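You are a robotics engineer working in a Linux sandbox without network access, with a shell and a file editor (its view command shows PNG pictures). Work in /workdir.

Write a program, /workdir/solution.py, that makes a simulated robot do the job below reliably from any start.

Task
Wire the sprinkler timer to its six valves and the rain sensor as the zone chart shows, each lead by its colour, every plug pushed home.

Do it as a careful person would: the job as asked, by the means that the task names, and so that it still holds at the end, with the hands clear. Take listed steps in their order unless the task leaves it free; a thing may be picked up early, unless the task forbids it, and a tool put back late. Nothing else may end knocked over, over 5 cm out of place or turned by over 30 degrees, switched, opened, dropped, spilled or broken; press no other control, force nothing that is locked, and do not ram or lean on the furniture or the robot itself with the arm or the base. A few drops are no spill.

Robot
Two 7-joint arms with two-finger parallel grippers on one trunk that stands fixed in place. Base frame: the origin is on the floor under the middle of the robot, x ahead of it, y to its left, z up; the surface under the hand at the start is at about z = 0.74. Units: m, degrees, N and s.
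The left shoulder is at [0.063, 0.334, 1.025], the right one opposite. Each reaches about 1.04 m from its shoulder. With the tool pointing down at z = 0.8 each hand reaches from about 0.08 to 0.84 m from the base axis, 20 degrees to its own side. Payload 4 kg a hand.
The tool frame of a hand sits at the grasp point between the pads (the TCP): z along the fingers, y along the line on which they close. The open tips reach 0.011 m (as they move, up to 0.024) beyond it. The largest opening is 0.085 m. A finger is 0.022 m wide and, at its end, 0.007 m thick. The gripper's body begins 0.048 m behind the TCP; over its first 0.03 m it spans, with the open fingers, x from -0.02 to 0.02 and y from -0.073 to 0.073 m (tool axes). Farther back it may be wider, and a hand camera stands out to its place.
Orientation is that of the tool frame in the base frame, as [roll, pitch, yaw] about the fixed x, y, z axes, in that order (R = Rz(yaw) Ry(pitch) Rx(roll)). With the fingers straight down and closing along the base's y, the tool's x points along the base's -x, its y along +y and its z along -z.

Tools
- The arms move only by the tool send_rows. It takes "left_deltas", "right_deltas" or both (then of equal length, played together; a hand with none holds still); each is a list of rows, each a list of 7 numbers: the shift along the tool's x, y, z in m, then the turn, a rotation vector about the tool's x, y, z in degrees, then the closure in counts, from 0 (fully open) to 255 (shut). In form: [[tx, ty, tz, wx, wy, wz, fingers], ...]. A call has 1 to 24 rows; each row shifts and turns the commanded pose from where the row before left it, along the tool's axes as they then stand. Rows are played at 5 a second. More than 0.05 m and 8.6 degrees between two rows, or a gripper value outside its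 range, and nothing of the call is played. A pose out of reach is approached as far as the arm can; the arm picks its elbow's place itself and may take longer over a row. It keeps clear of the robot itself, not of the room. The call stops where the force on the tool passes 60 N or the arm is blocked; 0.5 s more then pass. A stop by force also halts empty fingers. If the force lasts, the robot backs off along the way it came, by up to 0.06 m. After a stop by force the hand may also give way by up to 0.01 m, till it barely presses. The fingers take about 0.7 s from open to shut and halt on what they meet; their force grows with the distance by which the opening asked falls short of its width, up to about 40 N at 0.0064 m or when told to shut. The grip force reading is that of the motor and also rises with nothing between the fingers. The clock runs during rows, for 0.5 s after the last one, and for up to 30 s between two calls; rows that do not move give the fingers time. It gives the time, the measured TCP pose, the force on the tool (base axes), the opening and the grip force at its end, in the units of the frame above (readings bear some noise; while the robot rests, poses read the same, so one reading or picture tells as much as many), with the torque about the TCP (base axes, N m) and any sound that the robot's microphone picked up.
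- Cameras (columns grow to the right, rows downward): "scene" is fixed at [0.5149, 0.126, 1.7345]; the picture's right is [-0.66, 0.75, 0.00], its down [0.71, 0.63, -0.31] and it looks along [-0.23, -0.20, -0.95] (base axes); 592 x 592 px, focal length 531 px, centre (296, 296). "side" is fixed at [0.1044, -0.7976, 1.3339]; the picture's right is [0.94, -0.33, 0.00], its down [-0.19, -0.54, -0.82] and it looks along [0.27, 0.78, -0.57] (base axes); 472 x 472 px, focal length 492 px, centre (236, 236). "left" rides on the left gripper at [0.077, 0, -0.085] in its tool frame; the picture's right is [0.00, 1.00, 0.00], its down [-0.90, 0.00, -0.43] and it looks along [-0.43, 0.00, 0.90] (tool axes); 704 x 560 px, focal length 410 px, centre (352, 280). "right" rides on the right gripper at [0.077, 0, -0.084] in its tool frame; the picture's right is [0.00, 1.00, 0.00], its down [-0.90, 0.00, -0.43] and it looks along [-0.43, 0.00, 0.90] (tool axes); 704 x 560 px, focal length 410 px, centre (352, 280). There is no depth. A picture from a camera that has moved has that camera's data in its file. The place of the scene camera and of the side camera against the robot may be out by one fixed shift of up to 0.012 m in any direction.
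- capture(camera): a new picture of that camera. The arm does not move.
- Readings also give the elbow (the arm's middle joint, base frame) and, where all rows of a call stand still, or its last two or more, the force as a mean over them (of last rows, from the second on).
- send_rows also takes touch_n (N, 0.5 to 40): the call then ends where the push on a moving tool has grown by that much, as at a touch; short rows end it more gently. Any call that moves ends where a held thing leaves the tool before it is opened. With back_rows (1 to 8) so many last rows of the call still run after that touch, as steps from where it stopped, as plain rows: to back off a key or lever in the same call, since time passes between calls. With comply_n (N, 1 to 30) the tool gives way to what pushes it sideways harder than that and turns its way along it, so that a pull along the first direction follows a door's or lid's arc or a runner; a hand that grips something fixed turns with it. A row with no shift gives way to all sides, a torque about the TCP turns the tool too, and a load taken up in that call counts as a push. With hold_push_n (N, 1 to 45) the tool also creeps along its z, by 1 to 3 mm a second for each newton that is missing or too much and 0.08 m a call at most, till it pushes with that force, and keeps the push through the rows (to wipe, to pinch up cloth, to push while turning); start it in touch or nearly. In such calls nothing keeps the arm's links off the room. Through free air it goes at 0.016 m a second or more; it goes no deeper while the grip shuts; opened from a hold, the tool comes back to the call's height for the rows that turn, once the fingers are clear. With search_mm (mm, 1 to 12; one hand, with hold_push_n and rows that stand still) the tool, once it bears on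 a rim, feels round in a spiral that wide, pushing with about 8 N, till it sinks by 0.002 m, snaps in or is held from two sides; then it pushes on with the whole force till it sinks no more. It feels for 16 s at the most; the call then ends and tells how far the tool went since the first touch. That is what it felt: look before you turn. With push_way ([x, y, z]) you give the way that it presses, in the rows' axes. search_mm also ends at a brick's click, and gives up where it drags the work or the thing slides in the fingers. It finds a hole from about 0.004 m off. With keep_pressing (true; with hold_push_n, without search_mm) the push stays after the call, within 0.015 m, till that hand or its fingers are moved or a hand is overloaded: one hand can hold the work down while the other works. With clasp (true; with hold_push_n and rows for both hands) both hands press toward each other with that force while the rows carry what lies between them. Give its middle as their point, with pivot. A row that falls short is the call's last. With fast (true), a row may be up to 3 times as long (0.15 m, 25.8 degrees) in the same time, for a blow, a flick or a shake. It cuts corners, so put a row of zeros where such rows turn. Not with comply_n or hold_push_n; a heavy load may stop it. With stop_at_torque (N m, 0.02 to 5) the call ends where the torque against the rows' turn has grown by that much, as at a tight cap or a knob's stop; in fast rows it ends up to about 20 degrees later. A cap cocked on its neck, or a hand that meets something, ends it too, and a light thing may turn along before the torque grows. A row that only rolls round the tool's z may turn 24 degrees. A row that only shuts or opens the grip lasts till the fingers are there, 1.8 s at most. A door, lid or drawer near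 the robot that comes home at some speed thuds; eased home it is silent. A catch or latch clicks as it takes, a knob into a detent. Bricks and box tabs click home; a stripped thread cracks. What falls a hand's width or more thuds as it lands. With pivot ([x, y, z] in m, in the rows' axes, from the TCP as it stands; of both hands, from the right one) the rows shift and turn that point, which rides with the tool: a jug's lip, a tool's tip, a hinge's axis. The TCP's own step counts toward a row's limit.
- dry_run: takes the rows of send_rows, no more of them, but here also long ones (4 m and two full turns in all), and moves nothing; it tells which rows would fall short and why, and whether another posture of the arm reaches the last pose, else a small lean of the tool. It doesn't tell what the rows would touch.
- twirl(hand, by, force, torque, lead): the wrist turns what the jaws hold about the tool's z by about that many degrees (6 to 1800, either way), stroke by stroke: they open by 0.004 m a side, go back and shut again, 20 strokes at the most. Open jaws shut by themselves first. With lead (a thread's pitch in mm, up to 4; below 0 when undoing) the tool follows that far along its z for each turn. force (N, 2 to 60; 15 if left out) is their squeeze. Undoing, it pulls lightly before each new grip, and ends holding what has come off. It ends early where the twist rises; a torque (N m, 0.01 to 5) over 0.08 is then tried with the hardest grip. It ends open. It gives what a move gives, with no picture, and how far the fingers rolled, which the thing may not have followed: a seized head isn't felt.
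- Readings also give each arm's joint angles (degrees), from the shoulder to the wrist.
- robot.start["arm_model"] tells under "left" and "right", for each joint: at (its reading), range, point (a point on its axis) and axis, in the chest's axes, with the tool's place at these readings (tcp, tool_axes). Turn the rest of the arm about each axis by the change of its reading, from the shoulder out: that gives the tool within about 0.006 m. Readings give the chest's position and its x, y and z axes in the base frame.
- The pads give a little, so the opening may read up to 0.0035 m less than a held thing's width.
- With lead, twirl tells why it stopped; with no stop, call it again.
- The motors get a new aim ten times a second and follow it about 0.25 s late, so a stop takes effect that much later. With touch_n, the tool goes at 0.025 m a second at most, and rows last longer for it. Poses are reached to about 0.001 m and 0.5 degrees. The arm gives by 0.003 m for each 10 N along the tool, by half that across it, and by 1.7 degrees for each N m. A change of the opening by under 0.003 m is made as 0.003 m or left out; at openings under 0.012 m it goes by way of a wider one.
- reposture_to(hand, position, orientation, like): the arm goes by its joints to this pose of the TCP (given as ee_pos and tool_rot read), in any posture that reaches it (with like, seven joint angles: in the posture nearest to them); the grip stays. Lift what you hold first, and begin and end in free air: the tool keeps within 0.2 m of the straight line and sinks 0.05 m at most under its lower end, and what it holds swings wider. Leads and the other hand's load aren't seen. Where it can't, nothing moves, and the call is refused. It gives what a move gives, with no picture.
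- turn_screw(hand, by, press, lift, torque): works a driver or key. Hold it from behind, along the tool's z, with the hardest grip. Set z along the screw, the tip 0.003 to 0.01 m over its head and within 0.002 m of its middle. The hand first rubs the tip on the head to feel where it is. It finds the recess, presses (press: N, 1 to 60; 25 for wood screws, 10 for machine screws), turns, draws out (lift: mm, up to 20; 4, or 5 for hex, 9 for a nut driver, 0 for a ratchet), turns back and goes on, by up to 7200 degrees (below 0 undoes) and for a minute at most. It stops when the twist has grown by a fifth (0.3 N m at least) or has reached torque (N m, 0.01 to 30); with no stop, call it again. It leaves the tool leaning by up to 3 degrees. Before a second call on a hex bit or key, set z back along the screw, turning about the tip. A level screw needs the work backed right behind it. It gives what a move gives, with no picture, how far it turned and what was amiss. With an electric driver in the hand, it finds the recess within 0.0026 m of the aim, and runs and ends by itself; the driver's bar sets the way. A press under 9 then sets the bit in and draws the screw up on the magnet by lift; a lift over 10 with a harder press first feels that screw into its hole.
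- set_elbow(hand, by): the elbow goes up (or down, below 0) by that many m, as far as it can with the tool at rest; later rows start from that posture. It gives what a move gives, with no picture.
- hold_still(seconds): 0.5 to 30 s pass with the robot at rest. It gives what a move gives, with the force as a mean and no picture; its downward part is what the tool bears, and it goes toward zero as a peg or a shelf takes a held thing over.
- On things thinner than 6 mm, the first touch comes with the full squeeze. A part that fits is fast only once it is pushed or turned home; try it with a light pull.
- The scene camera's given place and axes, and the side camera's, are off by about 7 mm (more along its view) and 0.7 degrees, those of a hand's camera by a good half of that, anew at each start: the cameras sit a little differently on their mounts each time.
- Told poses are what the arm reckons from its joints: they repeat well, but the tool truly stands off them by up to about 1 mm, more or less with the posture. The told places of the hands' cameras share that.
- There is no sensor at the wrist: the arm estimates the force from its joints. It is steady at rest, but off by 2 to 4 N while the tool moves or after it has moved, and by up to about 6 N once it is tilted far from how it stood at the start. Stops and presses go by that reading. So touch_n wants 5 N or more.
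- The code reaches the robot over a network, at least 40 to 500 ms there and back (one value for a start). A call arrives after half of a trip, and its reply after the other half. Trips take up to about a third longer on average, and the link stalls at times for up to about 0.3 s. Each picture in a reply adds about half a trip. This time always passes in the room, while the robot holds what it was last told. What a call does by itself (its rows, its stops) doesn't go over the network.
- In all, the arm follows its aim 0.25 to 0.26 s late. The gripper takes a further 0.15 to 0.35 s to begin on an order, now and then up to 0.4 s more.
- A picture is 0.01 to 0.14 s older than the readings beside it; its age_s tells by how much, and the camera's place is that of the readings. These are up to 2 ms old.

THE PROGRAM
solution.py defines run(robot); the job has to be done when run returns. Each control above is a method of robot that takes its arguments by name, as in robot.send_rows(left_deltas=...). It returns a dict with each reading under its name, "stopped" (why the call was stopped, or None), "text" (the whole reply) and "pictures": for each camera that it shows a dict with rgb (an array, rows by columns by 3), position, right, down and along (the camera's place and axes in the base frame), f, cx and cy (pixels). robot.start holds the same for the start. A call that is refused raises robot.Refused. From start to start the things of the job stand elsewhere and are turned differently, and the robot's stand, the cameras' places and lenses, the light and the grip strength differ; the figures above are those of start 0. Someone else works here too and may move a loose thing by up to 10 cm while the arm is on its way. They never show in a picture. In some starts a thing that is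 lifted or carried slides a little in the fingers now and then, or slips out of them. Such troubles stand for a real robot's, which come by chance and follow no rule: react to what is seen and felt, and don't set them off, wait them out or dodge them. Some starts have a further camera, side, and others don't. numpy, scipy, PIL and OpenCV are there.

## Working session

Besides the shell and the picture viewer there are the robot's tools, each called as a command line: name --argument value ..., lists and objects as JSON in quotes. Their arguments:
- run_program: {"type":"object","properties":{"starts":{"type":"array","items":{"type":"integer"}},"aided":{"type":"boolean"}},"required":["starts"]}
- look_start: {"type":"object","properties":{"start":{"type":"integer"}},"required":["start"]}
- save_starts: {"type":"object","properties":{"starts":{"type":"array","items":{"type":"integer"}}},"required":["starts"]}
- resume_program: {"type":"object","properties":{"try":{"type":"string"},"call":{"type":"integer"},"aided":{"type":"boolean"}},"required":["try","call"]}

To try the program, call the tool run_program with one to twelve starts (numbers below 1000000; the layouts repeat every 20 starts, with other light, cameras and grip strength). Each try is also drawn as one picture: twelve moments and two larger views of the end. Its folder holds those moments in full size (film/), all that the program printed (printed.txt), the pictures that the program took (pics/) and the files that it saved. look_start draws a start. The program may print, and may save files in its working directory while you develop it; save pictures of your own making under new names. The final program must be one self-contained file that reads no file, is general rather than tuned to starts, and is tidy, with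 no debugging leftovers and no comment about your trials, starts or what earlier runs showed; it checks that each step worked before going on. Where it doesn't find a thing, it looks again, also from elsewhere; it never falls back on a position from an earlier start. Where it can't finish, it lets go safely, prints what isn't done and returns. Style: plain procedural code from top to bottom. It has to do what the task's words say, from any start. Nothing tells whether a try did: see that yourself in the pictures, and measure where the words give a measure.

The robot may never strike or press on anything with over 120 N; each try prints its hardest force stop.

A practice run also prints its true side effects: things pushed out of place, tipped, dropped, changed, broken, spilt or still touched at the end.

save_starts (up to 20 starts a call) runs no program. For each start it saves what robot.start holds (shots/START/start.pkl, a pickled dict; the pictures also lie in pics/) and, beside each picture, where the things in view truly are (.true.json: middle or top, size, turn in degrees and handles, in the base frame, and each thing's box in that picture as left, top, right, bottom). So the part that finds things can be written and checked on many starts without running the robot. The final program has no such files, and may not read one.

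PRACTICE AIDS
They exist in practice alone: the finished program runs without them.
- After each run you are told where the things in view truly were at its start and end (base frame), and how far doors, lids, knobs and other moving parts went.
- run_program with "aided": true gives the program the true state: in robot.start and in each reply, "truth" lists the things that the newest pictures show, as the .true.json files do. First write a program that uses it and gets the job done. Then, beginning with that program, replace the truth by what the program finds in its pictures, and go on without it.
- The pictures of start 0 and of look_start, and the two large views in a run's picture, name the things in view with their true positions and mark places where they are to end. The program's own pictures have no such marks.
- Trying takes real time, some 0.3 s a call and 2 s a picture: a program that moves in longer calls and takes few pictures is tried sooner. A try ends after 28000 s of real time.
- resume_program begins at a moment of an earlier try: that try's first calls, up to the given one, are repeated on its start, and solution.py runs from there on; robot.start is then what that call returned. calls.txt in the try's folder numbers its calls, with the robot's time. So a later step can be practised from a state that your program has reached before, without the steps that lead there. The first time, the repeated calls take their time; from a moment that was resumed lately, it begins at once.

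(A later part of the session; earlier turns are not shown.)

```bash
cd /workdir; ls; wc -l src/*.py solution.py; cat src/p7_steps.py
```

```text
__pycache__
am0.py
e1.py
e2.py
e3.py
e4.py
e5.py
e6.py
final.py
geo.py
k1.py
k2.py
keep
kin.py
kin2.py
lib0.py
mk.sh
mont.py
pics
runs
shots
solution.py
src
src_013
src_019
src_021
src_023
src_024
src_026
src_027
src_033
src_038
start0
tmp
    29 src/dbg.py
    45 src/p0_head.py
   157 src/p1_arm.py
    40 src/p2_cam.py
   117 src/p3_board.py
    95 src/p4_colour.py
   125 src/p5_plug.py
    95 src/p6_grip.py
   493 src/p7_steps.py
    12 src/res.py
   180 src/t_full.py
    59 src/t_inj.py
    16 src/t_run.py
    28 src/t_sn.py
    13 src/t_survey.py
    47 src/t_tw.py
     5 src/t_x.py
  1141 solution.py
  2697 total

# ---------------------------------------------------------------- looking round

def rise(robot, hand, height):
    place, axes = pose(hand)
    return place[2] > height - 0.01 or move(robot, {hand: (np.append(place[:2], height), axes)}, 0.15)


def park(robot, hand):
    rise(robot, hand, 1.03)
    rest = np.array([0.42, 0.36 * SIDE[hand], 1.08]), frame(-Z, X)
    return arrived(hand, *rest) or swing(robot, hand, *rest)


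def survey(robot, target, distance):
    """Find the board near a target, measure it and both cameras, and take the colours of the valve caps."""
    state["mount"] = {hand: np.zeros(6) for hand in HANDS}
    park(robot, "right")
    first = look_at(robot, "left", target, 0.42, 180, 25)
    board = find_board(first) if first else None
    if board is None:
        return False
    views = [first]
    for hand in HANDS:
        park(robot, OTHER[hand])
        for azimuth, tilt in ((-90, 25), (0, 25), (90, 25), (180, 45)):
            view = look_at(robot, hand, board[:3] + 0.06 * Z, distance, azimuth, tilt)
            views += [view] if view else []
    if not fit_board(views, board):
        return False
    learn_face(views)
    read_caps(views)
    dbg("BOARD", state["board"], state["mount"])
    return True


def find_chart(robot):
    """The valve for each port as the chart behind the board shows it, or None."""
    for hand in reversed(HANDS):
        park(robot, OTHER[hand])
        for aside, distance, tilt in ((0, 0.42, 50), (0.08, 0.46, 55), (-0.08, 0.46, 45), (0, 0.52, 60), (0, 0.36, 40)):
            view = look_at(robot, hand, state["board"][hand][:3] + [0.26, aside, 0.11], distance, 180, tilt)
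            chart = view and read_chart(view)
            dbg("CHART", chart)
            if chart:
                return chart
    return None


def overview(robot, hand, spot=(0, 0.3, 0.26)):
    """A picture of the table on this hand's side of the board, from a spot given as (ahead, outward, up)."""
    rise(robot, hand, 1.0)
    swing(robot, hand, state["board"][hand][:3] + np.multiply(spot, [1, SIDE[hand], 1]), frame(-Z, SIDE[hand] * Y))
    set_fingers(robot, hand, NARROW)
    return look(robot, hand)


def plugs_beside(view, valve):
    """The plugs in this valve's colour that an overview shows on its side of the board."""
    middle = state["board"][view["hand"]][:3] + [0, 0.27 * SIDE[view["hand"]], LYING_HEIGHT]
    return lying_plugs(mark_colour(view, valve, 0.35), middle, (0.22, 0.28))


def plan_leads(robot, chart):
    """The leads in working order: side by side, from far to near, each picked up by the hand on its side."""
    seen = {}
    for hand in HANDS:
        park(robot, OTHER[hand])
        view = overview(robot, hand)
        seen[hand] = [plugs_beside(view, valve) for valve in range(7)]
    leads = []
    for port, valve in enumerate(chart):
        feeder = max(HANDS, key=lambda hand: sum(plug[0] for plug in seen[hand][valve]))
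        dbg("PLAN", valve, feeder, {hand: [round(float(plug[0]), 2) for plug in seen[hand][valve]] for hand in HANDS})
        leads.append({"port": port, "valve": valve, "feeder": feeder, "taker": OTHER[feeder], "plugged": [], "picks": 0,
                      "distance": max((plug[1][0] for plug in seen[feeder][valve]), default=0)})
    return sorted(leads, key=lambda lead: (SIDE[lead["feeder"]], -lead["distance"]))


# ---------------------------------------------------------------- pushing a plug home

def socket_of(lead, end):
    """The mouth of the lead's port or valve socket."""
    return socket_points(state["board"][lead["taker"]])[lead["port"] if end == "port" else 7 + lead["valve"]]


def aim_offsets():
    """Offsets in tool axes that cover the ground round a socket, likeliest first."""
    lattice = [0.003 * np.array([i + j / 2, 0.8 * j, 0]) for i in range(-4, 5) for j in range(-2, 3)]
    return sorted(lattice, key=lambda offset: np.hypot(offset[0], 1.3 * offset[1]))[:21]


def press(robot, hand, lowest, firm_below=0):
    """Press down in short, yielding steps till the plug snaps home or sinks no more, then ease off.

    Below the height firm_below, the press goes on up to its full force even where the plug has stopped."""
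    step = {hand + "_deltas": [[0, 0, 0.002, 0, 0, 0, SHUT]], "comply_n": 3}
    idle, trace, home = state["reading"][hand + "_contact_force"][2], [], False
    aimed = height = pose(hand)[0][2]
    while has_plug(hand) and height > lowest:
        push = note(robot.send_rows(**step))[hand + "_contact_force"][2] - idle
        aimed, height = aimed - 0.002, pose(hand)[0][2]
        stalled = any(3 < old < push - 7 and then - height < 0.00007 * (push - old) for then, old in trace)
        trace.append((height, push))
        if home or push > 50 or state["reading"]["stopped"]:
            home = home or heard("snap")
            break
        home = heard("snap")
        if stalled and height > firm_below and not home:
            break
    if not state["reading"]["stopped"]:
        note(robot.send_rows(**{hand + "_deltas": [[0, 0, float(aimed - height), 0, 0, 0, SHUT]]}))
    return home


def shed_leads(robot, hand, pitch):
    """Take the plug round its socket, just above the rim, so that any lead caught under it slips off."""
    angles = np.radians(np.arange(0, 541, 30))
    ring = np.column_stack([np.cos(angles), np.sin(angles)]) * [0.016, min(0.016, pitch - 0.027)]
    shifts = np.diff(np.vstack([[0, 0], ring, [0, 0]]), axis=0)
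    rows = [[*map(float, shift), 0, 0, 0, 0, SHUT] for shift in shifts]
    note(robot.send_rows(**{hand + "_deltas": rows}, touch_n=12))


def seat(robot, hand, place, axes, pitch, attempt):
    """Feel the height of a socket's rim with the pin, clear the way, find the hole and push the plug home."""
    move(robot, {hand: (place + 0.007 * (-1) ** attempt * axes[:, 1] + 0.02 * Z, axes)}, 0.05)
    if press(robot, hand, place[2] - 0.012):
        return True
    rim = pose(hand)[0][2]
    dbg("RIM", (rim - place[2]) * 1000)
    if rim < place[2]:
        return False
    for count, offset in enumerate(aim_offsets()):
        aim = np.append((place + axes @ offset)[:2], rim + 0.0012), axes
        move(robot, {hand: shifted(pose(hand), 0.002 * Z)}, 0.04)
        move(robot, {hand: aim}, 0.04)
        if count == 0:
            shed_leads(robot, hand, pitch)
            move(robot, {hand: aim}, 0.04)
        dbg("AIM", offset * 1000, (pose(hand)[0] - aim[0]) * 1000, count == 0 and look(robot, hand) and "")
        home = press(robot, hand, rim - 0.02, rim - (0.0065 if attempt < 2 else 0.0015))
        dbg("SEAT", home, (pose(hand)[0] - place) @ axes * 1000, "depth", (rim - pose(hand)[0][2]) * 1000)
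        if home or not has_plug(hand) or pose(hand)[0][2] < rim - 0.0015:
            return home
    return False


def lift_along(robot, hand, goals):
    """Lift a hand through these poses; at a pull it goes all the way back by the way it came."""
    start = pose(hand)
    if not goals or lift(robot, hand, goals[0]) and lift_along(robot, hand, goals[1:]):
        return True
    move(robot, {hand: start}, 0.05)
    return False


def withdraw(robot, hand, slides):
    """Let go of a seated plug, slide out of the bend of its lead and rise; at a pull, go back and try other ways."""
    set_fingers(robot, hand, NARROW)
    place, axes = pose(hand)
    top = np.append((place + slides[0] * axes[:, 0])[:2], 1.0), axes
    for slide in slides:
        beside = place + slide * axes[:, 0]
        if lift_along(robot, hand, [(beside, axes), (beside + 0.07 * Z, axes), top]):
            return True
        dbg("SNAG", slide, look(robot, hand) and "")
    if lift(robot, hand, (place + 0.02 * Z, axes)):
        set_fingers(robot, hand, AJAR)
    place = pose(hand)[0]
    for across, twist in ((0, 0), (-0.03, 0), (0.03, 0), (0, -45), (0, 45)):
        for slide in (-0.035, 0.035):
            beside = place + slide * axes[:, 0]
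            above = beside + across * axes[:, 1] + 0.07 * Z
            if lift_along(robot, hand, [(beside, axes), (above, turn(Z, twist) @ axes), top]):
                dbg("FREED")
                return True
            dbg("SNAG", across, twist, slide, look(robot, hand) and "")
    return False


def insert(robot, lead, end, ahead):
    """The taker pushes its plug home in the lead's port or valve, lets go and rises."""
    taker, pitch = lead["taker"], {"port": PORT_PITCH, "valve": VALVE_PITCH}[end]
    slides = {"port": (0, 0.035, -0.035), "valve": (-0.035, -0.055, 0)}[end]
    place, axes = rear_grip(socket_of(lead, end) + SEATED_HEIGHT * Z, -Z, ahead)
    if not move(robot, {taker: (place + 0.05 * Z, axes)}, 0.1):
        return False
    for attempt in range(3):
        if has_plug(taker) and seat(robot, taker, place, axes, pitch, attempt):
            lead["plugged"].append(end)
            state["caught"] = not withdraw(robot, taker, slides)
            return True
        move(robot, {taker: (np.append(pose(taker)[0][:2], place[2] + 0.022), axes)}, 0.04)
    move(robot, {taker: (np.append(place[:2], 1.0), axes)}, 0.15)
    return False


# ---------------------------------------------------------------- the steps for one lead

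def hanging_poses(lead):
    """The poses in which the taker holds the lead up and the feeder holds its hanging plug."""
    centre, pin, ahead = lead["meeting"]
    across = crosswise(lead["feeder"], ahead)
    hanging = centre - HANG_BEHIND * ahead - 0.011 * Z + 0.002 * across
    return hanging, {lead["taker"]: shifted(rear_grip(centre, pin, ahead), HANG_LIFT * Z),
                     lead["feeder"]: catch_grip(hanging, -Z, across)}


def lay_down(robot, lead, hand):
    """Bring the plug in this hand down on the table beside the board, leaning as far as the arm's reach asks."""
    board, port = state["board"][hand], socket_of(lead, "port")
    side = np.sign(port[1] - board[1]) if lead["plugged"] else SIDE[lead["feeder"]]
    spot = board[:3] + [0.05, 0.23 * side, 0.035]
    outward = spot - state["start"]["arm_model"][hand]["point"][1]
    for lean in range(0, 61, 10):
        down = turn(np.cross(outward, Z), lean) @ -Z
        axes = frame(down, SIDE[hand] * Y if hand == lead["feeder"] else X)
        above = np.append(spot[:2], max(pose(hand)[0][2], 0.92))
        if posture(hand, above, axes) is not None:
            break
    park(robot, OTHER[hand])
    move(robot, {hand: (above, axes)}, 0.1)
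    move(robot, {hand: (spot, axes)}, 0.08, touch_n=11)


def let_go(robot, lead):
    """Lay whatever the hands hold on the table, and open them."""
    feeder = lead["feeder"]
    if all(map(holds, HANDS)):
        move(robot, hanging_poses(lead)[1], 0.1)
        set_fingers(robot, feeder, HALF_OPEN)
        move(robot, {feeder: backed(pose(feeder), 0.11)}, 0.1)
    for hand in sorted(HANDS, key=holds):
        if holds(hand):
            lay_down(robot, lead, hand)
        if state["fingers"][hand] == SHUT:
            set_fingers(robot, hand, NARROW)
            move(robot, {hand: backed(pose(hand), 0.06)}, 0.1)


def find_lead(robot, lead):
    """The lead's lying plugs, looked for from several spots and on both sides of the board."""
    spots = [(0, 0.3, 0.26), (0.08, 0.2, 0.3), (-0.08, 0.22, 0.3), (0, 0.42, 0.32), (-0.08, 0.08, 0.32)]
    for feeder in (lead["feeder"], lead["taker"]):
        park(robot, OTHER[feeder])
        for spot in np.roll(spots, -(lead["picks"] // 2), axis=0):
            plugs = plugs_beside(overview(robot, feeder, spot), lead["valve"])
            dbg("PLUGS", plugs)
            if plugs:
                lead.update(feeder=feeder, taker=OTHER[feeder])
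                return plugs
    return []


def grasp(robot, hand, grip):
    """Come down round a lying plug and shut on it; a finger that lands on another lead first brushes it aside."""
    over = shifted(grip, 0.018 * Z)
    if not (roll(robot, hand, grip[1]) and move(robot, {hand: over}, 0.05, touch_n=12)):
        return False
    for _ in range(3):
        move(robot, {hand: grip}, 0.03, touch_n=14)
        if pose(hand)[0][2] < grip[0][2] + 0.0095:
            break
        dbg("BRUSH")
        set_fingers(robot, hand, AJAR)
        move(robot, {hand: over}, 0.05)
        set_fingers(robot, hand, NARROW)
    set_fingers(robot, hand, SHUT)
    if not has_plug(hand):
        set_fingers(robot, hand, NARROW)
    return has_plug(hand)


def pick(robot, lead):
    """The feeder finds the lead and lifts a plug crosswise, coming and going on the outer side of any loop."""
    let_go(robot, lead)
    plugs = find_lead(robot, lead)
    lead["picks"] += 1
    if not plugs:
        return False
    feeder, taker, side = lead["feeder"], lead["taker"], SIDE[lead["feeder"]]
    plugs.sort(key=lambda plug: lying_grip(feeder, *plug[1:])[0] + plug[1][0], reverse=lead["picks"] % 2 == 0)
    _, centre, pin = plugs[0]
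    grip = lying_grip(feeder, centre, pin)[1]
    lead["meeting"] = (high_meeting(feeder, socket_of(lead, "port")) if lead["plugged"]
                       else side_meeting(feeder, plugs[-1][1]))
    if grip is None or lead["meeting"] is None:
        return False
    outward = loop_overlap(grip[0]) * side * Y
    aside = shifted(grip, outward + 0.15 * Z + 0.07 * side * np.cross(Z, pin))
    if not (roll(robot, feeder, grip[1]) and move(robot, {feeder: aside})):
        return False
    if not lead["plugged"]:
        swing(robot, taker, *shifted(rear_grip(*lead["meeting"]), -0.24 * side * Y + 0.14 * Z))
    views = [mark_colour(look(robot, feeder), lead["valve"], 0.26)]
    for way in (outward, 0):
        if not move(robot, {feeder: shifted(grip, way + 0.07 * Z)}, 0.05, touch_n=12):
            return False
    views.append(mark_colour(look(robot, feeder), lead["valve"], 0.2))
    plugs = lying_plugs(views[1], centre, (0.016, 0.016))
    if not plugs and lead["picks"] > 2:
        plugs = lying_plugs(views[0], centre, (0.016, 0.016))
    if not plugs:
        return False
    _, centre, pin = plugs[0]
    score, found, _ = best_plug(views, box_grid(centre, (0.008, 0.008, 0.014), 0.001), [pin])
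    dbg("NEAR", plugs[0], "STEREO", score, found is not None and (found - centre) * 1000)
    grip = lying_grip(feeder, found if score > 0.7 and abs(found[2] - centre[2]) > 0.0055 else centre, pin)[1]
    if grip is None or not grasp(robot, feeder, grip):
        return False
    move(robot, {feeder: shifted(pose(feeder), outward + 0.125 * Z - 0.02 * pin)}, 0.12)
    dbg(look(robot, feeder) and "")
    return roll(robot, feeder, frame(-Z, side * Y)) and has_plug(feeder)


def hand_over(robot, lead, centre, pin, ahead):
    """The taker grips the feeder's plug from behind; then the feeder lets go and draws back."""
    feeder, taker = lead["feeder"], lead["taker"]
    grip = shifted(rear_grip(centre, pin, ahead), (state["board"][taker] - state["board"][feeder])[:3])
    state["fingers"][taker] = HALF_OPEN
    if not (move(robot, {taker: backed(grip, 0.06)}) and has_plug(feeder) and move(robot, {taker: grip}, 0.06)):
        return False
    set_fingers(robot, taker, SHUT)
    if not has_plug(taker):
        set_fingers(robot, taker, HALF_OPEN)
        move(robot, {taker: backed(grip, 0.06)}, 0.06)
        return False
    set_fingers(robot, feeder, NARROW)
    move(robot, {feeder: backed(pose(feeder), 0.11)}, 0.12)
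    dbg(look(robot, taker) and "")
    if lead["plugged"]:
        move(robot, {feeder: shifted(pose(feeder), 0.14 * SIDE[feeder] * Y)})
    return has_plug(taker)


def first_handover(robot, lead):
    """The plug that the feeder has picked up changes hands."""
    centre, pin, ahead = lead["meeting"]
    if lead["plugged"]:
        rise(robot, lead["feeder"], centre[2] - 0.04)
    return (move(robot, {lead["feeder"]: pick_grip(centre, pin, crosswise(lead["feeder"], ahead, pin))}, 0.12)
            and move(robot, {lead["taker"]: shifted(backed(rear_grip(centre, pin, ahead), 0.06), 0.09 * Z)})
            and hand_over(robot, lead, centre, pin, ahead))


def catch(robot, lead):
    """The taker lifts the lead till its other plug hangs free, and the feeder takes that plug crosswise."""
    feeder, taker, ahead = lead["feeder"], lead["taker"], lead["meeting"][2]
    guess, poses = hanging_poses(lead)
    watching, top = shifted(backed(poses[feeder], 0.11), 0.075 * Z), poses[taker]
    state["fingers"][feeder] = OPEN
    if np.linalg.norm((pose(taker)[0] - top[0])[:2]) > 0.03:
        if not (rise(robot, taker, top[0][2]) and move(robot, {taker: top, feeder: watching}, 0.1)):
            return False
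    if not (move(robot, {feeder: watching}) and lift(robot, taker, shifted(top, -0.155 * Z))):
        return False
    before = look(robot, feeder)
    if not (lift(robot, taker, shifted(top, -0.098 * Z), 0.005) and lift(robot, taker, top)):
        return False
    view = look(robot, feeder)
    found = hanging_plug(view, before, lead["valve"], guess, ahead)
    if found is None:
        move(robot, {feeder: backed(poses[feeder], 0.13)}, 0.1)
        found = stray_plug([view, look(robot, feeder)], lead["valve"], guess)
    if found is None or not has_plug(taker):
        return False
    grip = shifted(poses[feeder], found - guess - 0.001 * Z)
    if move(robot, {feeder: backed(grip, 0.06)}, 0.1) and move(robot, {feeder: grip}, 0.08):
        set_fingers(robot, feeder, SHUT)
    dbg(look(robot, feeder) and "")
    if not has_plug(feeder):
        set_fingers(robot, feeder, OPEN)
        move(robot, {feeder: backed(grip, 0.11)}, 0.1)
    return has_plug(feeder)


def sight_board(robot, lead, end, ahead, others):
    """The taker looks down at the timer from over a socket, from further spots if need be."""
    height = {"port": 0.252, "valve": 0.182}[end]
    for aside, tilt in ((0, 12), (0.04, 20), (-0.04, 20)):
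        over = socket_of(lead, end) + height * Z + aside * np.cross(Z, ahead)
        goals = {lead["taker"]: rear_grip(over, turn(np.cross(ahead, Z), tilt) @ -Z, ahead), **others}
        if move(robot, goals, 0.1) and follow_board(look(robot, lead["taker"])):
            return True
    return False


def plug_port(robot, lead):
    """Both hands carry the lead over the board, and the taker pushes its plug into the timer."""
    feeder, taker = lead["feeder"], lead["taker"]
    centre, pin, ahead = lead["high"] = high_meeting(feeder, socket_of(lead, "port"))
    holding = catch_grip(centre, pin, crosswise(feeder, ahead, pin))
    place, axes = pose(feeder)
    raised = np.append(place[:2], holding[0][2]), turn(axes[:, 1], 40) @ axes
    if place[2] < holding[0][2] - 0.05 and not lift(robot, feeder, raised):
        move(robot, {feeder: backed(pose(feeder), 0.05)}, 0.05)
        return False
    if not sight_board(robot, lead, "port", ahead, {feeder: shifted(holding, -0.02 * ahead)}):
        return False
    centre, pin, ahead = lead["high"] = high_meeting(feeder, socket_of(lead, "port"))
    goals = {taker: rear_grip(socket_of(lead, "port") + 0.122 * Z, -Z, ahead),
             feeder: catch_grip(centre, pin, crosswise(feeder, ahead, pin))}
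    return move(robot, goals, 0.1) and all(map(has_plug, HANDS)) and insert(robot, lead, "port", ahead)


def second_handover(robot, lead):
    """The plug that the feeder has caught changes hands."""
    centre, pin, ahead = lead["high"]
    feeder, taker = lead["feeder"], lead["taker"]
    clear = socket_of(lead, "port") + 0.06 * crosswise(feeder, ahead) + 0.312 * Z
    state["fingers"][taker] = NARROW
    return (arrived(feeder, *catch_grip(centre, pin, crosswise(feeder, ahead, pin)))
            and move(robot, {taker: rear_grip(clear, pin - Z, ahead)})
            and move(robot, {taker: backed(rear_grip(centre, pin, ahead), 0.11)})
            and hand_over(robot, lead, centre, pin, ahead))


def plug_last(robot, lead):
    """The taker pushes its plug into the one socket of this lead that is still empty."""
    end = "valve" if "port" in lead["plugged"] else "port"
    ahead = heading(state["board"][lead["taker"]][3])
    return sight_board(robot, lead, end, ahead, {}) and insert(robot, lead, end, ahead)


def next_step(lead, last):
    """What to do next, going by what the hands hold and what is plugged in."""
    feeding, taking = has_plug(lead["feeder"]), has_plug(lead["taker"])
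    if taking:
        return plug_last if lead["plugged"] else plug_port if feeding else catch
    if feeding and last in (pick, first_handover):
        return first_handover
    if feeding and last in (plug_port, second_handover):
        return second_handover
    return pick


def wire(robot, lead):
    """Plug in both ends of one lead, going on from whatever state a failed step leaves."""
    step, outcomes = None, []
    while len(lead["plugged"]) < 2 and len(outcomes) < 30 and sum(not worked for _, worked in outcomes) < 8:
        step = pick if outcomes[-2:] == [(step, False)] * 2 else next_step(lead, step)
        dbg("--", step.__name__)
        outcomes.append((step, bool(step(robot, lead))))
        if not outcomes[-1][1]: dbg("FAILED", step.__name__)  # dbg
        if state["caught"]:
            return
    let_go(robot, lead)


# ---------------------------------------------------------------- the job

def inspect(robot, leads):
    """Look at the board from both sides, and count no end as plugged in whose socket is seen to be empty."""
    park(robot, "right")
    for azimuth in (0, 180):
        view = look_at(robot, "left", state["board"]["left"][:3] + 0.08 * Z, 0.38, azimuth, 25)
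        if view and follow_board(view):
            for lead in leads:
                lead["plugged"] = [end for end in lead["plugged"]
                                   if find_hole(view, socket_of(lead, end), 0.002) is None]


def run(robot):
    robot = Spy(robot)  # dbg
    state.update(start=robot.start, reading=robot.start, fingers={hand: OPEN for hand in HANDS}, caught=False)
    chart = None
    for x, y, distance in ((0.43, 0, 0.31), (0.45, 0.15, 0.34), (0.45, -0.15, 0.29), (0.55, 0, 0.32)):
        chart = chart or survey(robot, np.array([x, y, 0.8]), distance) and find_chart(robot)
    if not chart:
        print("Not done: the timer and its zone chart could not be made out, so no lead is wired.")
    leads = state["leads"] = plan_leads(robot, chart) if chart else []
    for _ in range(2):
        unfinished = [lead for lead in leads if len(lead["plugged"]) < 2]
        for lead in unfinished:
            if not state["caught"]:
                state["colour"] = COL[lead["valve"]]  # dbg
                dbg("==== LEAD", state["colour"])
                wire(robot, lead)
        state["colour"] = None  # dbg
        if unfinished and not state["caught"]:
            inspect(robot, leads)
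    if state["caught"]:
        print("Not done: a hand is caught in a lead and stays where it is, so as not to drag the board.")
        for hand in HANDS:
            set_fingers(robot, hand, NARROW)
    else:
        for hand in HANDS:
            park(robot, hand)
    for lead in leads:
        for end in sorted({"port", "valve"} - set(lead["plugged"])):
            print(f"Not done: the lead for port {lead['port'] + 1} is not plugged in at its {end}.")
    dbg((" " * 100 + "\n") * 40)
```

```bash
cd /workdir; cat src/p0_head.py src/p1_arm.py src/p6_grip.py; cat src/res.py src/t_x.py; cat mk.sh; cat final.py
```

```text
"""Wire the sprinkler timer to its valves and the rain sensor, lead by lead."""
import cv2
import numpy as np
from scipy.ndimage import map_coordinates
from scipy.optimize import least_squares
from scipy.spatial.transform import Rotation

X, Y, Z = np.eye(3)
HANDS = ("left", "right")
SIDE = {"left": 1, "right": -1}
OTHER = {"left": "right", "right": "left"}

OPEN, HALF_OPEN, AJAR, NARROW, SHUT = 0, 100, 125, 175, 255
WRIST = 0.31
CAMERA_PLACE, CAMERA_TILT = np.array([0.077, 0, -0.085]), 25.5

TABLE_Z = 0.74
PORT_PITCH, VALVE_PITCH, ROW_GAP = 0.036, 0.045, 0.108
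PORT_HEIGHT, VALVE_HEIGHT = 0.050, 0.078
LYING_HEIGHT, SEATED_HEIGHT = 0.0155, 0.012
HANG_BEHIND, HANG_LIFT = 0.06, 0.28
LOOP_REACH = 0.2
COARSE, FINE = 0.002, 0.0005

state = {}


def unit(v):
    return np.asarray(v, float) / np.linalg.norm(v)


def frame(z, x):
    """The rotation whose z axis is z and whose x axis lies nearest to x."""
    z = unit(z)
    x = unit(x - np.dot(x, z) * z)
    return np.column_stack([x, np.cross(z, x), z])


def turn(axis, degrees):
    return Rotation.from_rotvec(unit(axis) * np.radians(degrees)).as_matrix()


def heading(degrees):
    return turn(Z, degrees) @ X


# ---------------------------------------------------------------- arms

def arm_chain(hand, angles):
    """Tool place, tool axes, joint points and joint axes of an arm at these joint angles."""
    model = state["start"]["arm_model"][hand]
    chest = np.array(state["start"]["chest position"])
    rotation, shift, points, axes = np.eye(3), np.zeros(3), [], []
    for point, axis, change in zip(model["point"], model["axis"], angles - model["at"]):
        points.append(rotation @ (chest + point) + shift)
        axes.append(rotation @ unit(axis))
        step = turn(axes[-1], change)
        rotation, shift = step @ rotation, step @ (shift - points[-1]) + points[-1]
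    tool_axes = frame(model["tool_axes"][2], np.array(model["tool_axes"][0]))
    return rotation @ (chest + model["tcp"]) + shift, rotation @ tool_axes, np.array(points), np.array(axes)


def posture(hand, place, axes, swivel=0):
    """Joint angles with the elbow up for a tool pose, or None where it is out of comfortable reach."""
    model = state["start"]["arm_model"][hand]
    wrist = place - WRIST * axes[:, 2]
    outward = wrist - model["point"][1] - state["start"]["chest position"]
    if not 0.255 < np.linalg.norm(outward) < 0.72:
        return None
    angles = np.array([-SIDE[hand] * np.degrees(np.arctan2(outward[1], outward[0])), 30, swivel, 95, 0, 50, 0.0])
    for _ in range(80):
        now_place, now_axes, points, joint_axes = arm_chain(hand, angles)
        now_wrist = now_place - WRIST * now_axes[:, 2]
        error = np.append(wrist - now_wrist, 0.3 * Rotation.from_matrix(axes @ now_axes.T).as_rotvec())
        if np.linalg.norm(error) < 1e-3:
            break
        jacobian = np.vstack([np.cross(joint_axes, now_wrist - points).T, 0.3 * joint_axes.T])
        jacobian[:, 2] = 0
        step = np.degrees(jacobian.T @ np.linalg.solve(jacobian @ jacobian.T + 1e-5 * np.eye(6), error))
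        angles += step * min(1, 20 / np.abs(step).max())
    else:
        return None
    if abs(wrap(angles[4])) > 120:
        angles[4:] = angles[4] + 180, -angles[5], angles[6] + 180
    angles = wrap(angles)
    low, high = np.array(model["range"]).T
    return angles if np.all((angles > low + 2) & (angles < high - 2)) else None


def wrap(degrees):
    return (degrees + 180) % 360 - 180


def note(reply):
    state["reading"] = reply
    return reply


def heard(sound):
    return any(line.startswith("heard") and sound in line for line in state["reading"]["text"].splitlines())


def pose(hand):
    reading = state["reading"]
    axes = Rotation.from_euler("xyz", reading[hand + "_tool_rot"], degrees=True).as_matrix()
    return np.array(reading[hand + "_ee_pos"], float), axes


def angle_to(hand, axes):
    return np.degrees(Rotation.from_matrix(pose(hand)[1].T @ axes).magnitude())


def arrived(hand, place, axes):
    return np.linalg.norm(pose(hand)[0] - place) < 0.015 and angle_to(hand, axes) < 8


def swing(robot, hand, place, axes):
    """Go to a pose by the joints, which also sets the elbow and the wrist right."""
    for swivel in (0, -25, 25, -50, 50):
        angles = posture(hand, place, axes, swivel)
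        if angles is None:
            continue
        try:
            note(robot.reposture_to(hand=hand, position=place.tolist(), like=angles.tolist(),
                                    orientation=Rotation.from_matrix(axes).as_euler("xyz", degrees=True).tolist()))
        except robot.Refused:
            continue
        return arrived(hand, place, axes)
    return False


def look(robot, hand):
    return as_view(robot.capture(camera=hand)["pictures"][hand], hand)


def viewpoint(target, distance, azimuth, tilt):
    """The tool pose whose camera looks at a target from this distance, azimuth and tilt off the vertical."""
    back = turn(heading(azimuth + 90), tilt) @ Z
    axes = frame(-back, heading(azimuth)) @ turn(Y, CAMERA_TILT)
    return target + distance * back - axes @ CAMERA_PLACE, axes


def look_at(robot, hand, target, distance, azimuth, tilt):
    """A picture of the target, with the hand leaning as far as the arm's reach asks; None if there is no way."""
    place, axes = viewpoint(target, distance, azimuth, tilt)
    shoulder = state["start"]["arm_model"][hand]["point"][1]
    for lean in (0, 8, -8, 16, -16, 24, -24, 32, -32):
        leaning = turn(np.cross(Z, shoulder - target), lean)
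        if swing(robot, hand, target + leaning @ (place - target), leaning @ axes):
            note(robot.hold_still(seconds=0.5))
            return look(robot, hand)
    return None


def move(robot, goals, speed=0.2, **options):
    """Take the hands in straight lines to their goals, {hand: (place, axes)}, starting and ending gently."""
    paths = {}
    for hand, (place, axes) in goals.items():
        now_place, now_axes = pose(hand)
        paths[hand] = now_axes, place - now_place, Rotation.from_matrix(now_axes.T @ axes).as_rotvec()
    steps = max(max(np.linalg.norm(shift) / (0.2 * speed), np.degrees(np.linalg.norm(twist)) / 8)
                for _, shift, twist in paths.values())
    pace = np.convolve(np.ones(int(steps) + 1), np.ones(min(4, int(steps) + 1)))
    done = np.append(0, np.cumsum(pace)) / pace.sum()
    rows = {hand: [[*map(float, shift * share @ axes @ Rotation.from_rotvec(twist * before).as_matrix()),
                    *map(float, np.degrees(twist * share)), state["fingers"][hand]]
                   for before, share in zip(done, np.diff(done))]
            for hand, (axes, shift, twist) in paths.items()}
    held = sum(map(has_plug, HANDS))
    for first in range(0, len(done) - 1, 24):
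        reply = note(robot.send_rows(**{hand + "_deltas": rows[hand][first:first + 24] for hand in rows}, **options))
        if reply["stopped"]:
            return sum(map(has_plug, HANDS)) < held and move(robot, goals, speed, **options)
    return all(arrived(hand, *goals[hand]) for hand in goals)


def roll(robot, hand, axes):
    """Make a wide turn of a hand on the spot by the joints, which keeps the elbow up and the wrist off its stop."""
    return angle_to(hand, axes) < 40 or swing(robot, hand, pose(hand)[0], axes)


def lift(robot, hand, goal, speed=0.05):
    """Raise a hand to a goal; if it feels a pull on the way, as from a snagged lead, it comes back down."""
    start = pose(hand)
    if move(robot, {hand: goal}, speed, touch_n=11):
        return True
    move(robot, {hand: start}, 0.05)
    return False


def set_fingers(robot, hand, closure):
    state["fingers"][hand] = closure
    note(robot.send_rows(**{hand + "_deltas": [[0, 0, 0, 0, 0, 0, closure]]}))


def holds(hand):
    return state["fingers"][hand] == SHUT and state["reading"][hand + "_width"] > 0.002


def has_plug(hand):
    return holds(hand) and 0.011 < state["reading"][hand + "_width"] < 0.015


# ---------------------------------------------------------------- grips and meeting places

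def pick_grip(centre, pin, approach):
    """The tool pose that holds a plug crosswise by its front half, with the camera on the cable's side."""
    return centre + 0.014 * pin - 0.0185 * approach, frame(approach, -pin)


def catch_grip(centre, pin, approach):
    """The same, but deeper between the fingers and with the camera on the pin's side."""
    return centre + 0.014 * pin - 0.005 * approach, frame(approach, pin)


def rear_grip(centre, pin, camera_side):
    """The tool pose that holds a plug by its rear half, pin first, as for pushing it in."""
    return centre - 0.021 * pin, frame(pin, camera_side)


def shifted(tool_pose, shift):
    return tool_pose[0] + shift, tool_pose[1]


def backed(tool_pose, distance):
    return shifted(tool_pose, -distance * tool_pose[1][:, 2])


def arm_line(hand, place, axes):
    """Points along an arm from its foot to its hand, or None where the pose is out of comfortable reach."""
    angles = posture(hand, place, axes)
    if angles is None or angles[3] > 135:
        return None
    corners = [*arm_chain(hand, angles)[2][[0, 1, 3, 5]], place - 0.2 * axes[:, 2]]
    return np.concatenate([np.linspace(a, b, 8) for a, b in zip(corners, corners[1:])])


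def clearance(poses):
    lines = [arm_line(hand, *poses[hand]) for hand in HANDS]
    if any(line is None for line in lines):
        return 0
    return np.linalg.norm(lines[0][:, None] - lines[1], axis=2).min()


def lying_grip(hand, centre, pin):
    """The least lean with which a hand reaches a lying plug, and the tool pose; the pose is None if there is none."""
    outward = centre - state["start"]["arm_model"][hand]["point"][1]
    for askew in (0, 12, -12):
        for lean in sorted(range(-18, 19, 3), key=abs):
            place, axes = pick_grip(centre + 0.0003 * abs(lean) * Z, pin, turn(np.cross(Z, outward), lean) @ -Z)
            grip = place, axes @ turn(Z, askew)
            if posture(hand, *grip) is not None:
                return abs(lean) + abs(askew), grip
    return 90, None


def crosswise(feeder, ahead, pin=-Z):
    """The direction in which the feeding hand points when the other one faces this way."""
    return SIDE[feeder] * unit(np.cross(pin, ahead))


def loop_overlap(point):
    """How far a point lies, seen from above, within the reach of the loops that the wired leads make."""
    sockets = socket_points(state["board"]["left"])
    middles = [(sockets[lead["port"]] + sockets[7 + lead["valve"]]) / 2
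               for lead in state["leads"] if len(lead["plugged"]) == 2]
    return max([0] + [LOOP_REACH - np.hypot(*(point - middle)[:2]) for middle in middles])


def side_meeting(feeder, far_plug):
    """Where, beside the board, the first plug changes hands: its place and pin, and the way the taker faces.

    The other plug is to hang clear of the loops, near where it lies, with room for both arms."""
    taker, side = OTHER[feeder], SIDE[feeder]
    spots = box_grid(np.array([0.46, state["board"][feeder][1] + 0.28 * side, 0.895]), (0.15, 0.06, 0), 0.015)
    for spot in sorted(spots, key=lambda spot: np.hypot(*(spot - far_plug)[:2]) + 10 * loop_overlap(spot)):
        for angle in range(-10, 41, 5):
            ahead = heading(side * angle)
            across = crosswise(feeder, ahead)
            centre, pin = spot + HANG_BEHIND * ahead, turn(np.cross(ahead, Z), 55) @ -Z
            taking, catching = rear_grip(centre, pin, ahead), catch_grip(spot, -Z, across)
            lifting = shifted(taking, HANG_LIFT * Z)
            stages = [(pick_grip(centre, pin, across), taking), (catching, lifting),
                      (shifted(catching, 0.1 * Z), lifting), (backed(catching, 0.11), lifting)]
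            if all(clearance({feeder: a, taker: b}) > 0.21 for a, b in stages):
                dbg("MEET", angle, centre, spot - far_plug, loop_overlap(spot))
                return centre, pin, ahead
    return None


def high_meeting(feeder, port):
    """The same for the second plug: above the plugged leads, leaning so that both hands come from above."""
    ahead = heading(-15 * SIDE[feeder])
    across = crosswise(feeder, ahead)
    centre = (port - 0.11 * ahead - 0.04 * across) * [1, 1, 0] + 1.02 * Z
    return centre, turn(np.cross(Z, across), 40) @ -Z, ahead


def restore(robot, s):
    import pickle
    state.update(pickle.load(open(f'/workdir/tmp/st_{s}.pkl','rb')))
    r = robot.hold_still(seconds=0.5); state['reading'] = r
    state['fingers'] = {h: SHUT if r[h+'_width'] < 0.016 else int(round(np.interp(r[h+'_width'], [0.0265, 0.052, 0.085], [175, 100, 0]))) for h in HANDS}
    return Spy(robot)
COL=['red','green','yellow','blue','orange','purple','white']
def mklead(name, feeder, plugged=()):
    v=COL.index(name); state['colour']=name
    return dict(port=[1,4,0,5,2,3,6].index(v), valve=v, feeder=feeder, taker=OTHER[feeder], plugged=list(plugged))
def pad(): print((' '*100+'\n')*40)

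def run(robot):
    robot=restore(robot,101); B='right'; A='left'
    print(withdraw(robot,B,(-0.035, -0.055, 0))); look(robot,B)
    pad()
#!/bin/bash
cd /workdir; cat src/p[0-9]*.py src/dbg.py "$@" > solution.py; python -m py_compile solution.py
"""Build the tidy solution.py from src/ without the debugging lines."""
import ast,glob,re,sys
s=''.join(open(f).read() for f in sorted(glob.glob('/workdir/src/p[0-9]*.py')))
L=s.split('\n'); drop=set()
for n in ast.walk(ast.parse(s)):
    if isinstance(n,ast.Expr) and isinstance(n.value,ast.Call) and getattr(n.value.func,'id','')=='dbg':
        drop|=set(range(n.lineno-1,n.end_lineno))
s='\n'.join(l for i,l in enumerate(L) if i not in drop and not l.endswith('# dbg')).rstrip()+'\n'
assert 'dbg' not in s and 'Spy' not in s and 'COL[' not in s
t=ast.parse(s)
loads={n.id for n in ast.walk(t) if isinstance(n,ast.Name) and isinstance(n.ctx,ast.Load)}
for n in t.body:
    names=[n.name] if isinstance(n,ast.FunctionDef) else [x.id for x in ast.walk(n) if isinstance(x,ast.Name) and isinstance(x.ctx,ast.Store)] if isinstance(n,ast.Assign) else [a.asname or a.name for a in n.names] if isinstance(n,(ast.Import,ast.ImportFrom)) else []
    for x in names:
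        if x not in loads and x!='run': print('unused',x)
    if isinstance(n,ast.FunctionDef):
        st={x.id for x in ast.walk(n) if isinstance(x,ast.Name) and isinstance(x.ctx,ast.Store)}|{a.arg for a in n.args.args}
        ld={x.id for x in ast.walk(n) if isinstance(x,ast.Name) and isinstance(x.ctx,ast.Load)}
        for x in st-ld-{'_'}: print('unused local',n.name,x)
for i,l in enumerate(s.split('\n')):
    if len(l)>120: print('long',i+1,len(l))
open(sys.argv[1] if len(sys.argv)>1 else '/workdir/solution.py','w').write(s)
print(len(s.split('\n')),'lines')
```

```bash
cd /workdir; diff src_033/p7_steps.py src/p7_steps.py; cat src/p3_board.py
```

```text
158,159c158,159
< def withdraw(robot, hand):
<     """Let go of a seated plug and rise; if a lead has caught on the hand, come down and try other ways out."""
---
> def withdraw(robot, hand, slides):
>     """Let go of a seated plug, slide out of the bend of its lead and rise; at a pull, go back and try other ways."""
161d160
<     move(robot, {hand: shifted(pose(hand), 0.02 * Z)}, 0.06)
163,166c162,170
<     top = np.append(place[:2], 1.0), axes
<     if lift(robot, hand, top):
<         return True
<     set_fingers(robot, hand, AJAR)
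---
>     top = np.append((place + slides[0] * axes[:, 0])[:2], 1.0), axes
>     for slide in slides:
>         beside = place + slide * axes[:, 0]
>         if lift_along(robot, hand, [(beside, axes), (beside + 0.07 * Z, axes), top]):
>             return True
>         dbg("SNAG", slide, look(robot, hand) and "")
>     if lift(robot, hand, (place + 0.02 * Z, axes)):
>         set_fingers(robot, hand, AJAR)
>     place = pose(hand)[0]
168,170c172,173
<         for ahead in (-0.035, 0.035):
<             dbg("SNAG", across, twist, ahead, look(robot, hand) and "")
<             beside = place + ahead * axes[:, 0]
---
>         for slide in (-0.035, 0.035):
>             beside = place + slide * axes[:, 0]
174a178
>             dbg("SNAG", across, twist, slide, look(robot, hand) and "")
180a185
>     slides = {"port": (0, 0.035, -0.035), "valve": (-0.035, -0.055, 0)}[end]
187c192
<             state["caught"] = not withdraw(robot, taker)
---
>             state["caught"] = not withdraw(robot, taker, slides)
296a302,303
>     if not plugs and lead["picks"] > 2:
>         plugs = lying_plugs(views[0], centre, (0.016, 0.016))
412c419,421
< def plug_valve(robot, lead):
---
> def plug_last(robot, lead):
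>     """The taker pushes its plug into the one socket of this lead that is still empty."""
>     end = "valve" if "port" in lead["plugged"] else "port"
414c423
<     return sight_board(robot, lead, "valve", ahead, {}) and insert(robot, lead, "valve", ahead)
---
>     return sight_board(robot, lead, end, ahead, {}) and insert(robot, lead, end, ahead)
421c430
<         return plug_valve if lead["plugged"] else plug_port if feeding else catch
---
>         return plug_last if lead["plugged"] else plug_port if feeding else catch
464,469c473,482
<     for lead in leads:
<         if not state["caught"]:
<             state["colour"] = COL[lead["valve"]]  # dbg
<             dbg("==== LEAD", state["colour"])
<             wire(robot, lead)
<     state["colour"] = None  # dbg
---
>     for _ in range(2):
>         unfinished = [lead for lead in leads if len(lead["plugged"]) < 2]
>         for lead in unfinished:
>             if not state["caught"]:
>                 state["colour"] = COL[lead["valve"]]  # dbg
>                 dbg("==== LEAD", state["colour"])
>                 wire(robot, lead)
>         state["colour"] = None  # dbg
>         if unfinished and not state["caught"]:
>             inspect(robot, leads)
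475,476d487
<         if leads:
<             inspect(robot, leads)

# ---------------------------------------------------------------- the board

def socket_points(board):
    """The seven timer ports, then the seven valve sockets, each row from left to right."""
    x, y, z, yaw = board
    ahead, left = heading(yaw), heading(yaw + 90)
    steps = np.arange(3, -4, -1)[:, None]
    ports = ahead * ROW_GAP / 2 + steps * PORT_PITCH * left + PORT_HEIGHT * Z
    valves = -ahead * ROW_GAP / 2 + steps * VALVE_PITCH * left + VALVE_HEIGHT * Z
    return np.vstack([ports, valves]) + [x, y, z]


def hole_score(view, grid):
    """How much darker each grid point is than the darkest part of a small ring round it."""
    step = grid[1, 0, 0] - grid[0, 0, 0]
    light = cv2.GaussianBlur(sample(view, view["light"], grid), (0, 0), 0.0008 / step)
    reach = round(0.0055 / step)
    ring = np.zeros((2 * reach + 1,) * 2, np.uint8)
    cv2.circle(ring, (reach, reach), reach, 1)
    around = cv2.erode(light, ring)
    return np.maximum(around - light, 0) / (around + 30)


def find_board(view):
    """The board's rough place [x, y, z, yaw] from the pattern of its holes, or None."""
    place, ray = sight(view, view["centre"])
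    middle = place + ray * (TABLE_Z - place[2]) / ray[2]
    maps = []
    for height in (PORT_HEIGHT, VALVE_HEIGHT):
        grid = level_grid(middle + height * Z, 0.36, 0.001)
        score = np.minimum(hole_score(view, grid) / 0.3, 1)
        maps.append(cv2.GaussianBlur(cv2.dilate(score, np.ones((9, 9))), (0, 0), 2)[::2, ::2])
    best, board = 6.0, None
    for yaw in np.arange(-45, 46):
        shifts = np.round(socket_points([0, 0, 0, yaw])[:, :2] / 0.002).astype(int)
        total = sum(np.roll(maps[i // 7], -shift, axis=(0, 1)) for i, shift in enumerate(shifts))
        i, j = np.unravel_index(total.argmax(), total.shape)
        if total[i, j] > best:
            best, board = total[i, j], np.array([*grid[2 * i, 2 * j, :2], TABLE_Z, yaw])
    return board


def find_hole(view, guess, radius):
    """The pixel at which a socket's hole is seen near the guessed place, or None."""
    grid = level_grid(guess, radius + 0.007, 0.0005)
    score = hole_score(view, grid)
    score[np.linalg.norm(grid - guess, axis=2) > radius] = 0
    if score.max() < 0.25:
        return None
    peak = grid[np.unravel_index(score.argmax(), score.shape)]
    weight = np.maximum(score - score.max() / 2, 0) * (np.linalg.norm(grid - peak, axis=2) < 0.004)
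    return project(view, (grid * weight[..., None]).sum(axis=(0, 1)) / weight.sum())


def fit_board(views, board):
    """Fit the board, both camera mounts and the small offset between the arms to the holes seen in the views."""
    def unpack(values):
        mounts = {"left": values[:6], "right": values[6:12]}
        common, offset = values[12:16] * [1, 1, 1, 100], np.append(values[16:], [0, 0])
        return mounts, {hand: board + common + SIDE[hand] * offset for hand in HANDS}

    def misfit(values):
        mounts, boards = unpack(values)
        points = {hand: socket_points(boards[hand]) for hand in HANDS}
        errors = [project(view, points[view["hand"]][i], mounts[view["hand"]]) - pixel for view, i, pixel in seen]
        return np.concatenate(errors + [values[:12] / 0.008, values[[14, 16, 17]] / 0.0005])

    values = np.zeros(18)
    for radius in (0.013, 0.006, 0.003):
        boards = unpack(values)[1]
        seen = [(view, i, find_hole(view, point, radius))
                for view in views for i, point in enumerate(socket_points(boards[view["hand"]]))]
        seen = [entry for entry in seen if entry[2] is not None]
        if min(sum(view["hand"] == hand for view, _, _ in seen) for hand in HANDS) < 20:
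            return False
        values = least_squares(misfit, values, loss="soft_l1", f_scale=0.7, x_scale=0.001).x
        state["mount"], state["board"] = unpack(values)
    return np.median(np.abs(misfit(values))) < 1


def timer_face(view, board, margin, step):
    """The print on the timer's top, seen from straight above, with a margin round it."""
    ahead = np.arange(-round((0.036 + margin) / step), round((0.036 + margin) / step) + 1) * step
    across = np.arange(-round((0.13 + margin) / step), round((0.13 + margin) / step) + 1) * step
    middle = socket_points(board)[3] + 0.0075 * heading(board[3])
    points = middle + ahead[:, None, None] * heading(board[3]) + across[:, None] * heading(board[3] + 90)
    shade = np.log(sample(view, view["light"], points) + 20)
    detail = cv2.GaussianBlur(shade, (0, 0), 0.001 / step) - cv2.GaussianBlur(shade, (0, 0), 0.004 / step)
    return np.clip(detail, -0.15, 0.15)


def learn_face(views):
    """Keep the timer's print, coarse and fine, as most of the views show it."""
    faces = {step: [timer_face(view, state["board"][view["hand"]], 0, step) for view in views]
             for step in (COARSE, FINE)}
    state["face"] = {step: np.median(faces[step], axis=0) for step in faces}


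def follow_board(view):
    """Find the timer's print again in a new view and update the board's place; False if it is not seen."""
    board = state["board"][view["hand"]]
    for reach, step, angles in ((0.15, COARSE, np.arange(-30, 31, 1.5)), (0.004, FINE, np.arange(-1.2, 1.3, 0.2))):
        known = state["face"][step]
        turned = [board + [0, 0, 0, angle] for angle in angles]
        scores = np.array([cv2.matchTemplate(timer_face(view, guess, reach, step), known, cv2.TM_CCORR)
                           for guess in turned]) / np.sum(known ** 2)
        k, i, j = np.unravel_index(scores.argmax(), scores.shape)
        board = turned[k] + np.append(turn(Z, turned[k][3]) @ [i * step - reach, j * step - reach, 0], 0)
    dbg("FOLLOW", scores.max(), (board - state["board"][view["hand"]]) * [1000, 1000, 1000, 1])
    if scores.max() < 0.35:
        return False
    change = board - state["board"][view["hand"]]
    if np.hypot(*change[:2]) > 0.0022 or abs(change[3]) > 0.7:
        state["board"] = {hand: state["board"][hand] + change for hand in HANDS}
    return True
```

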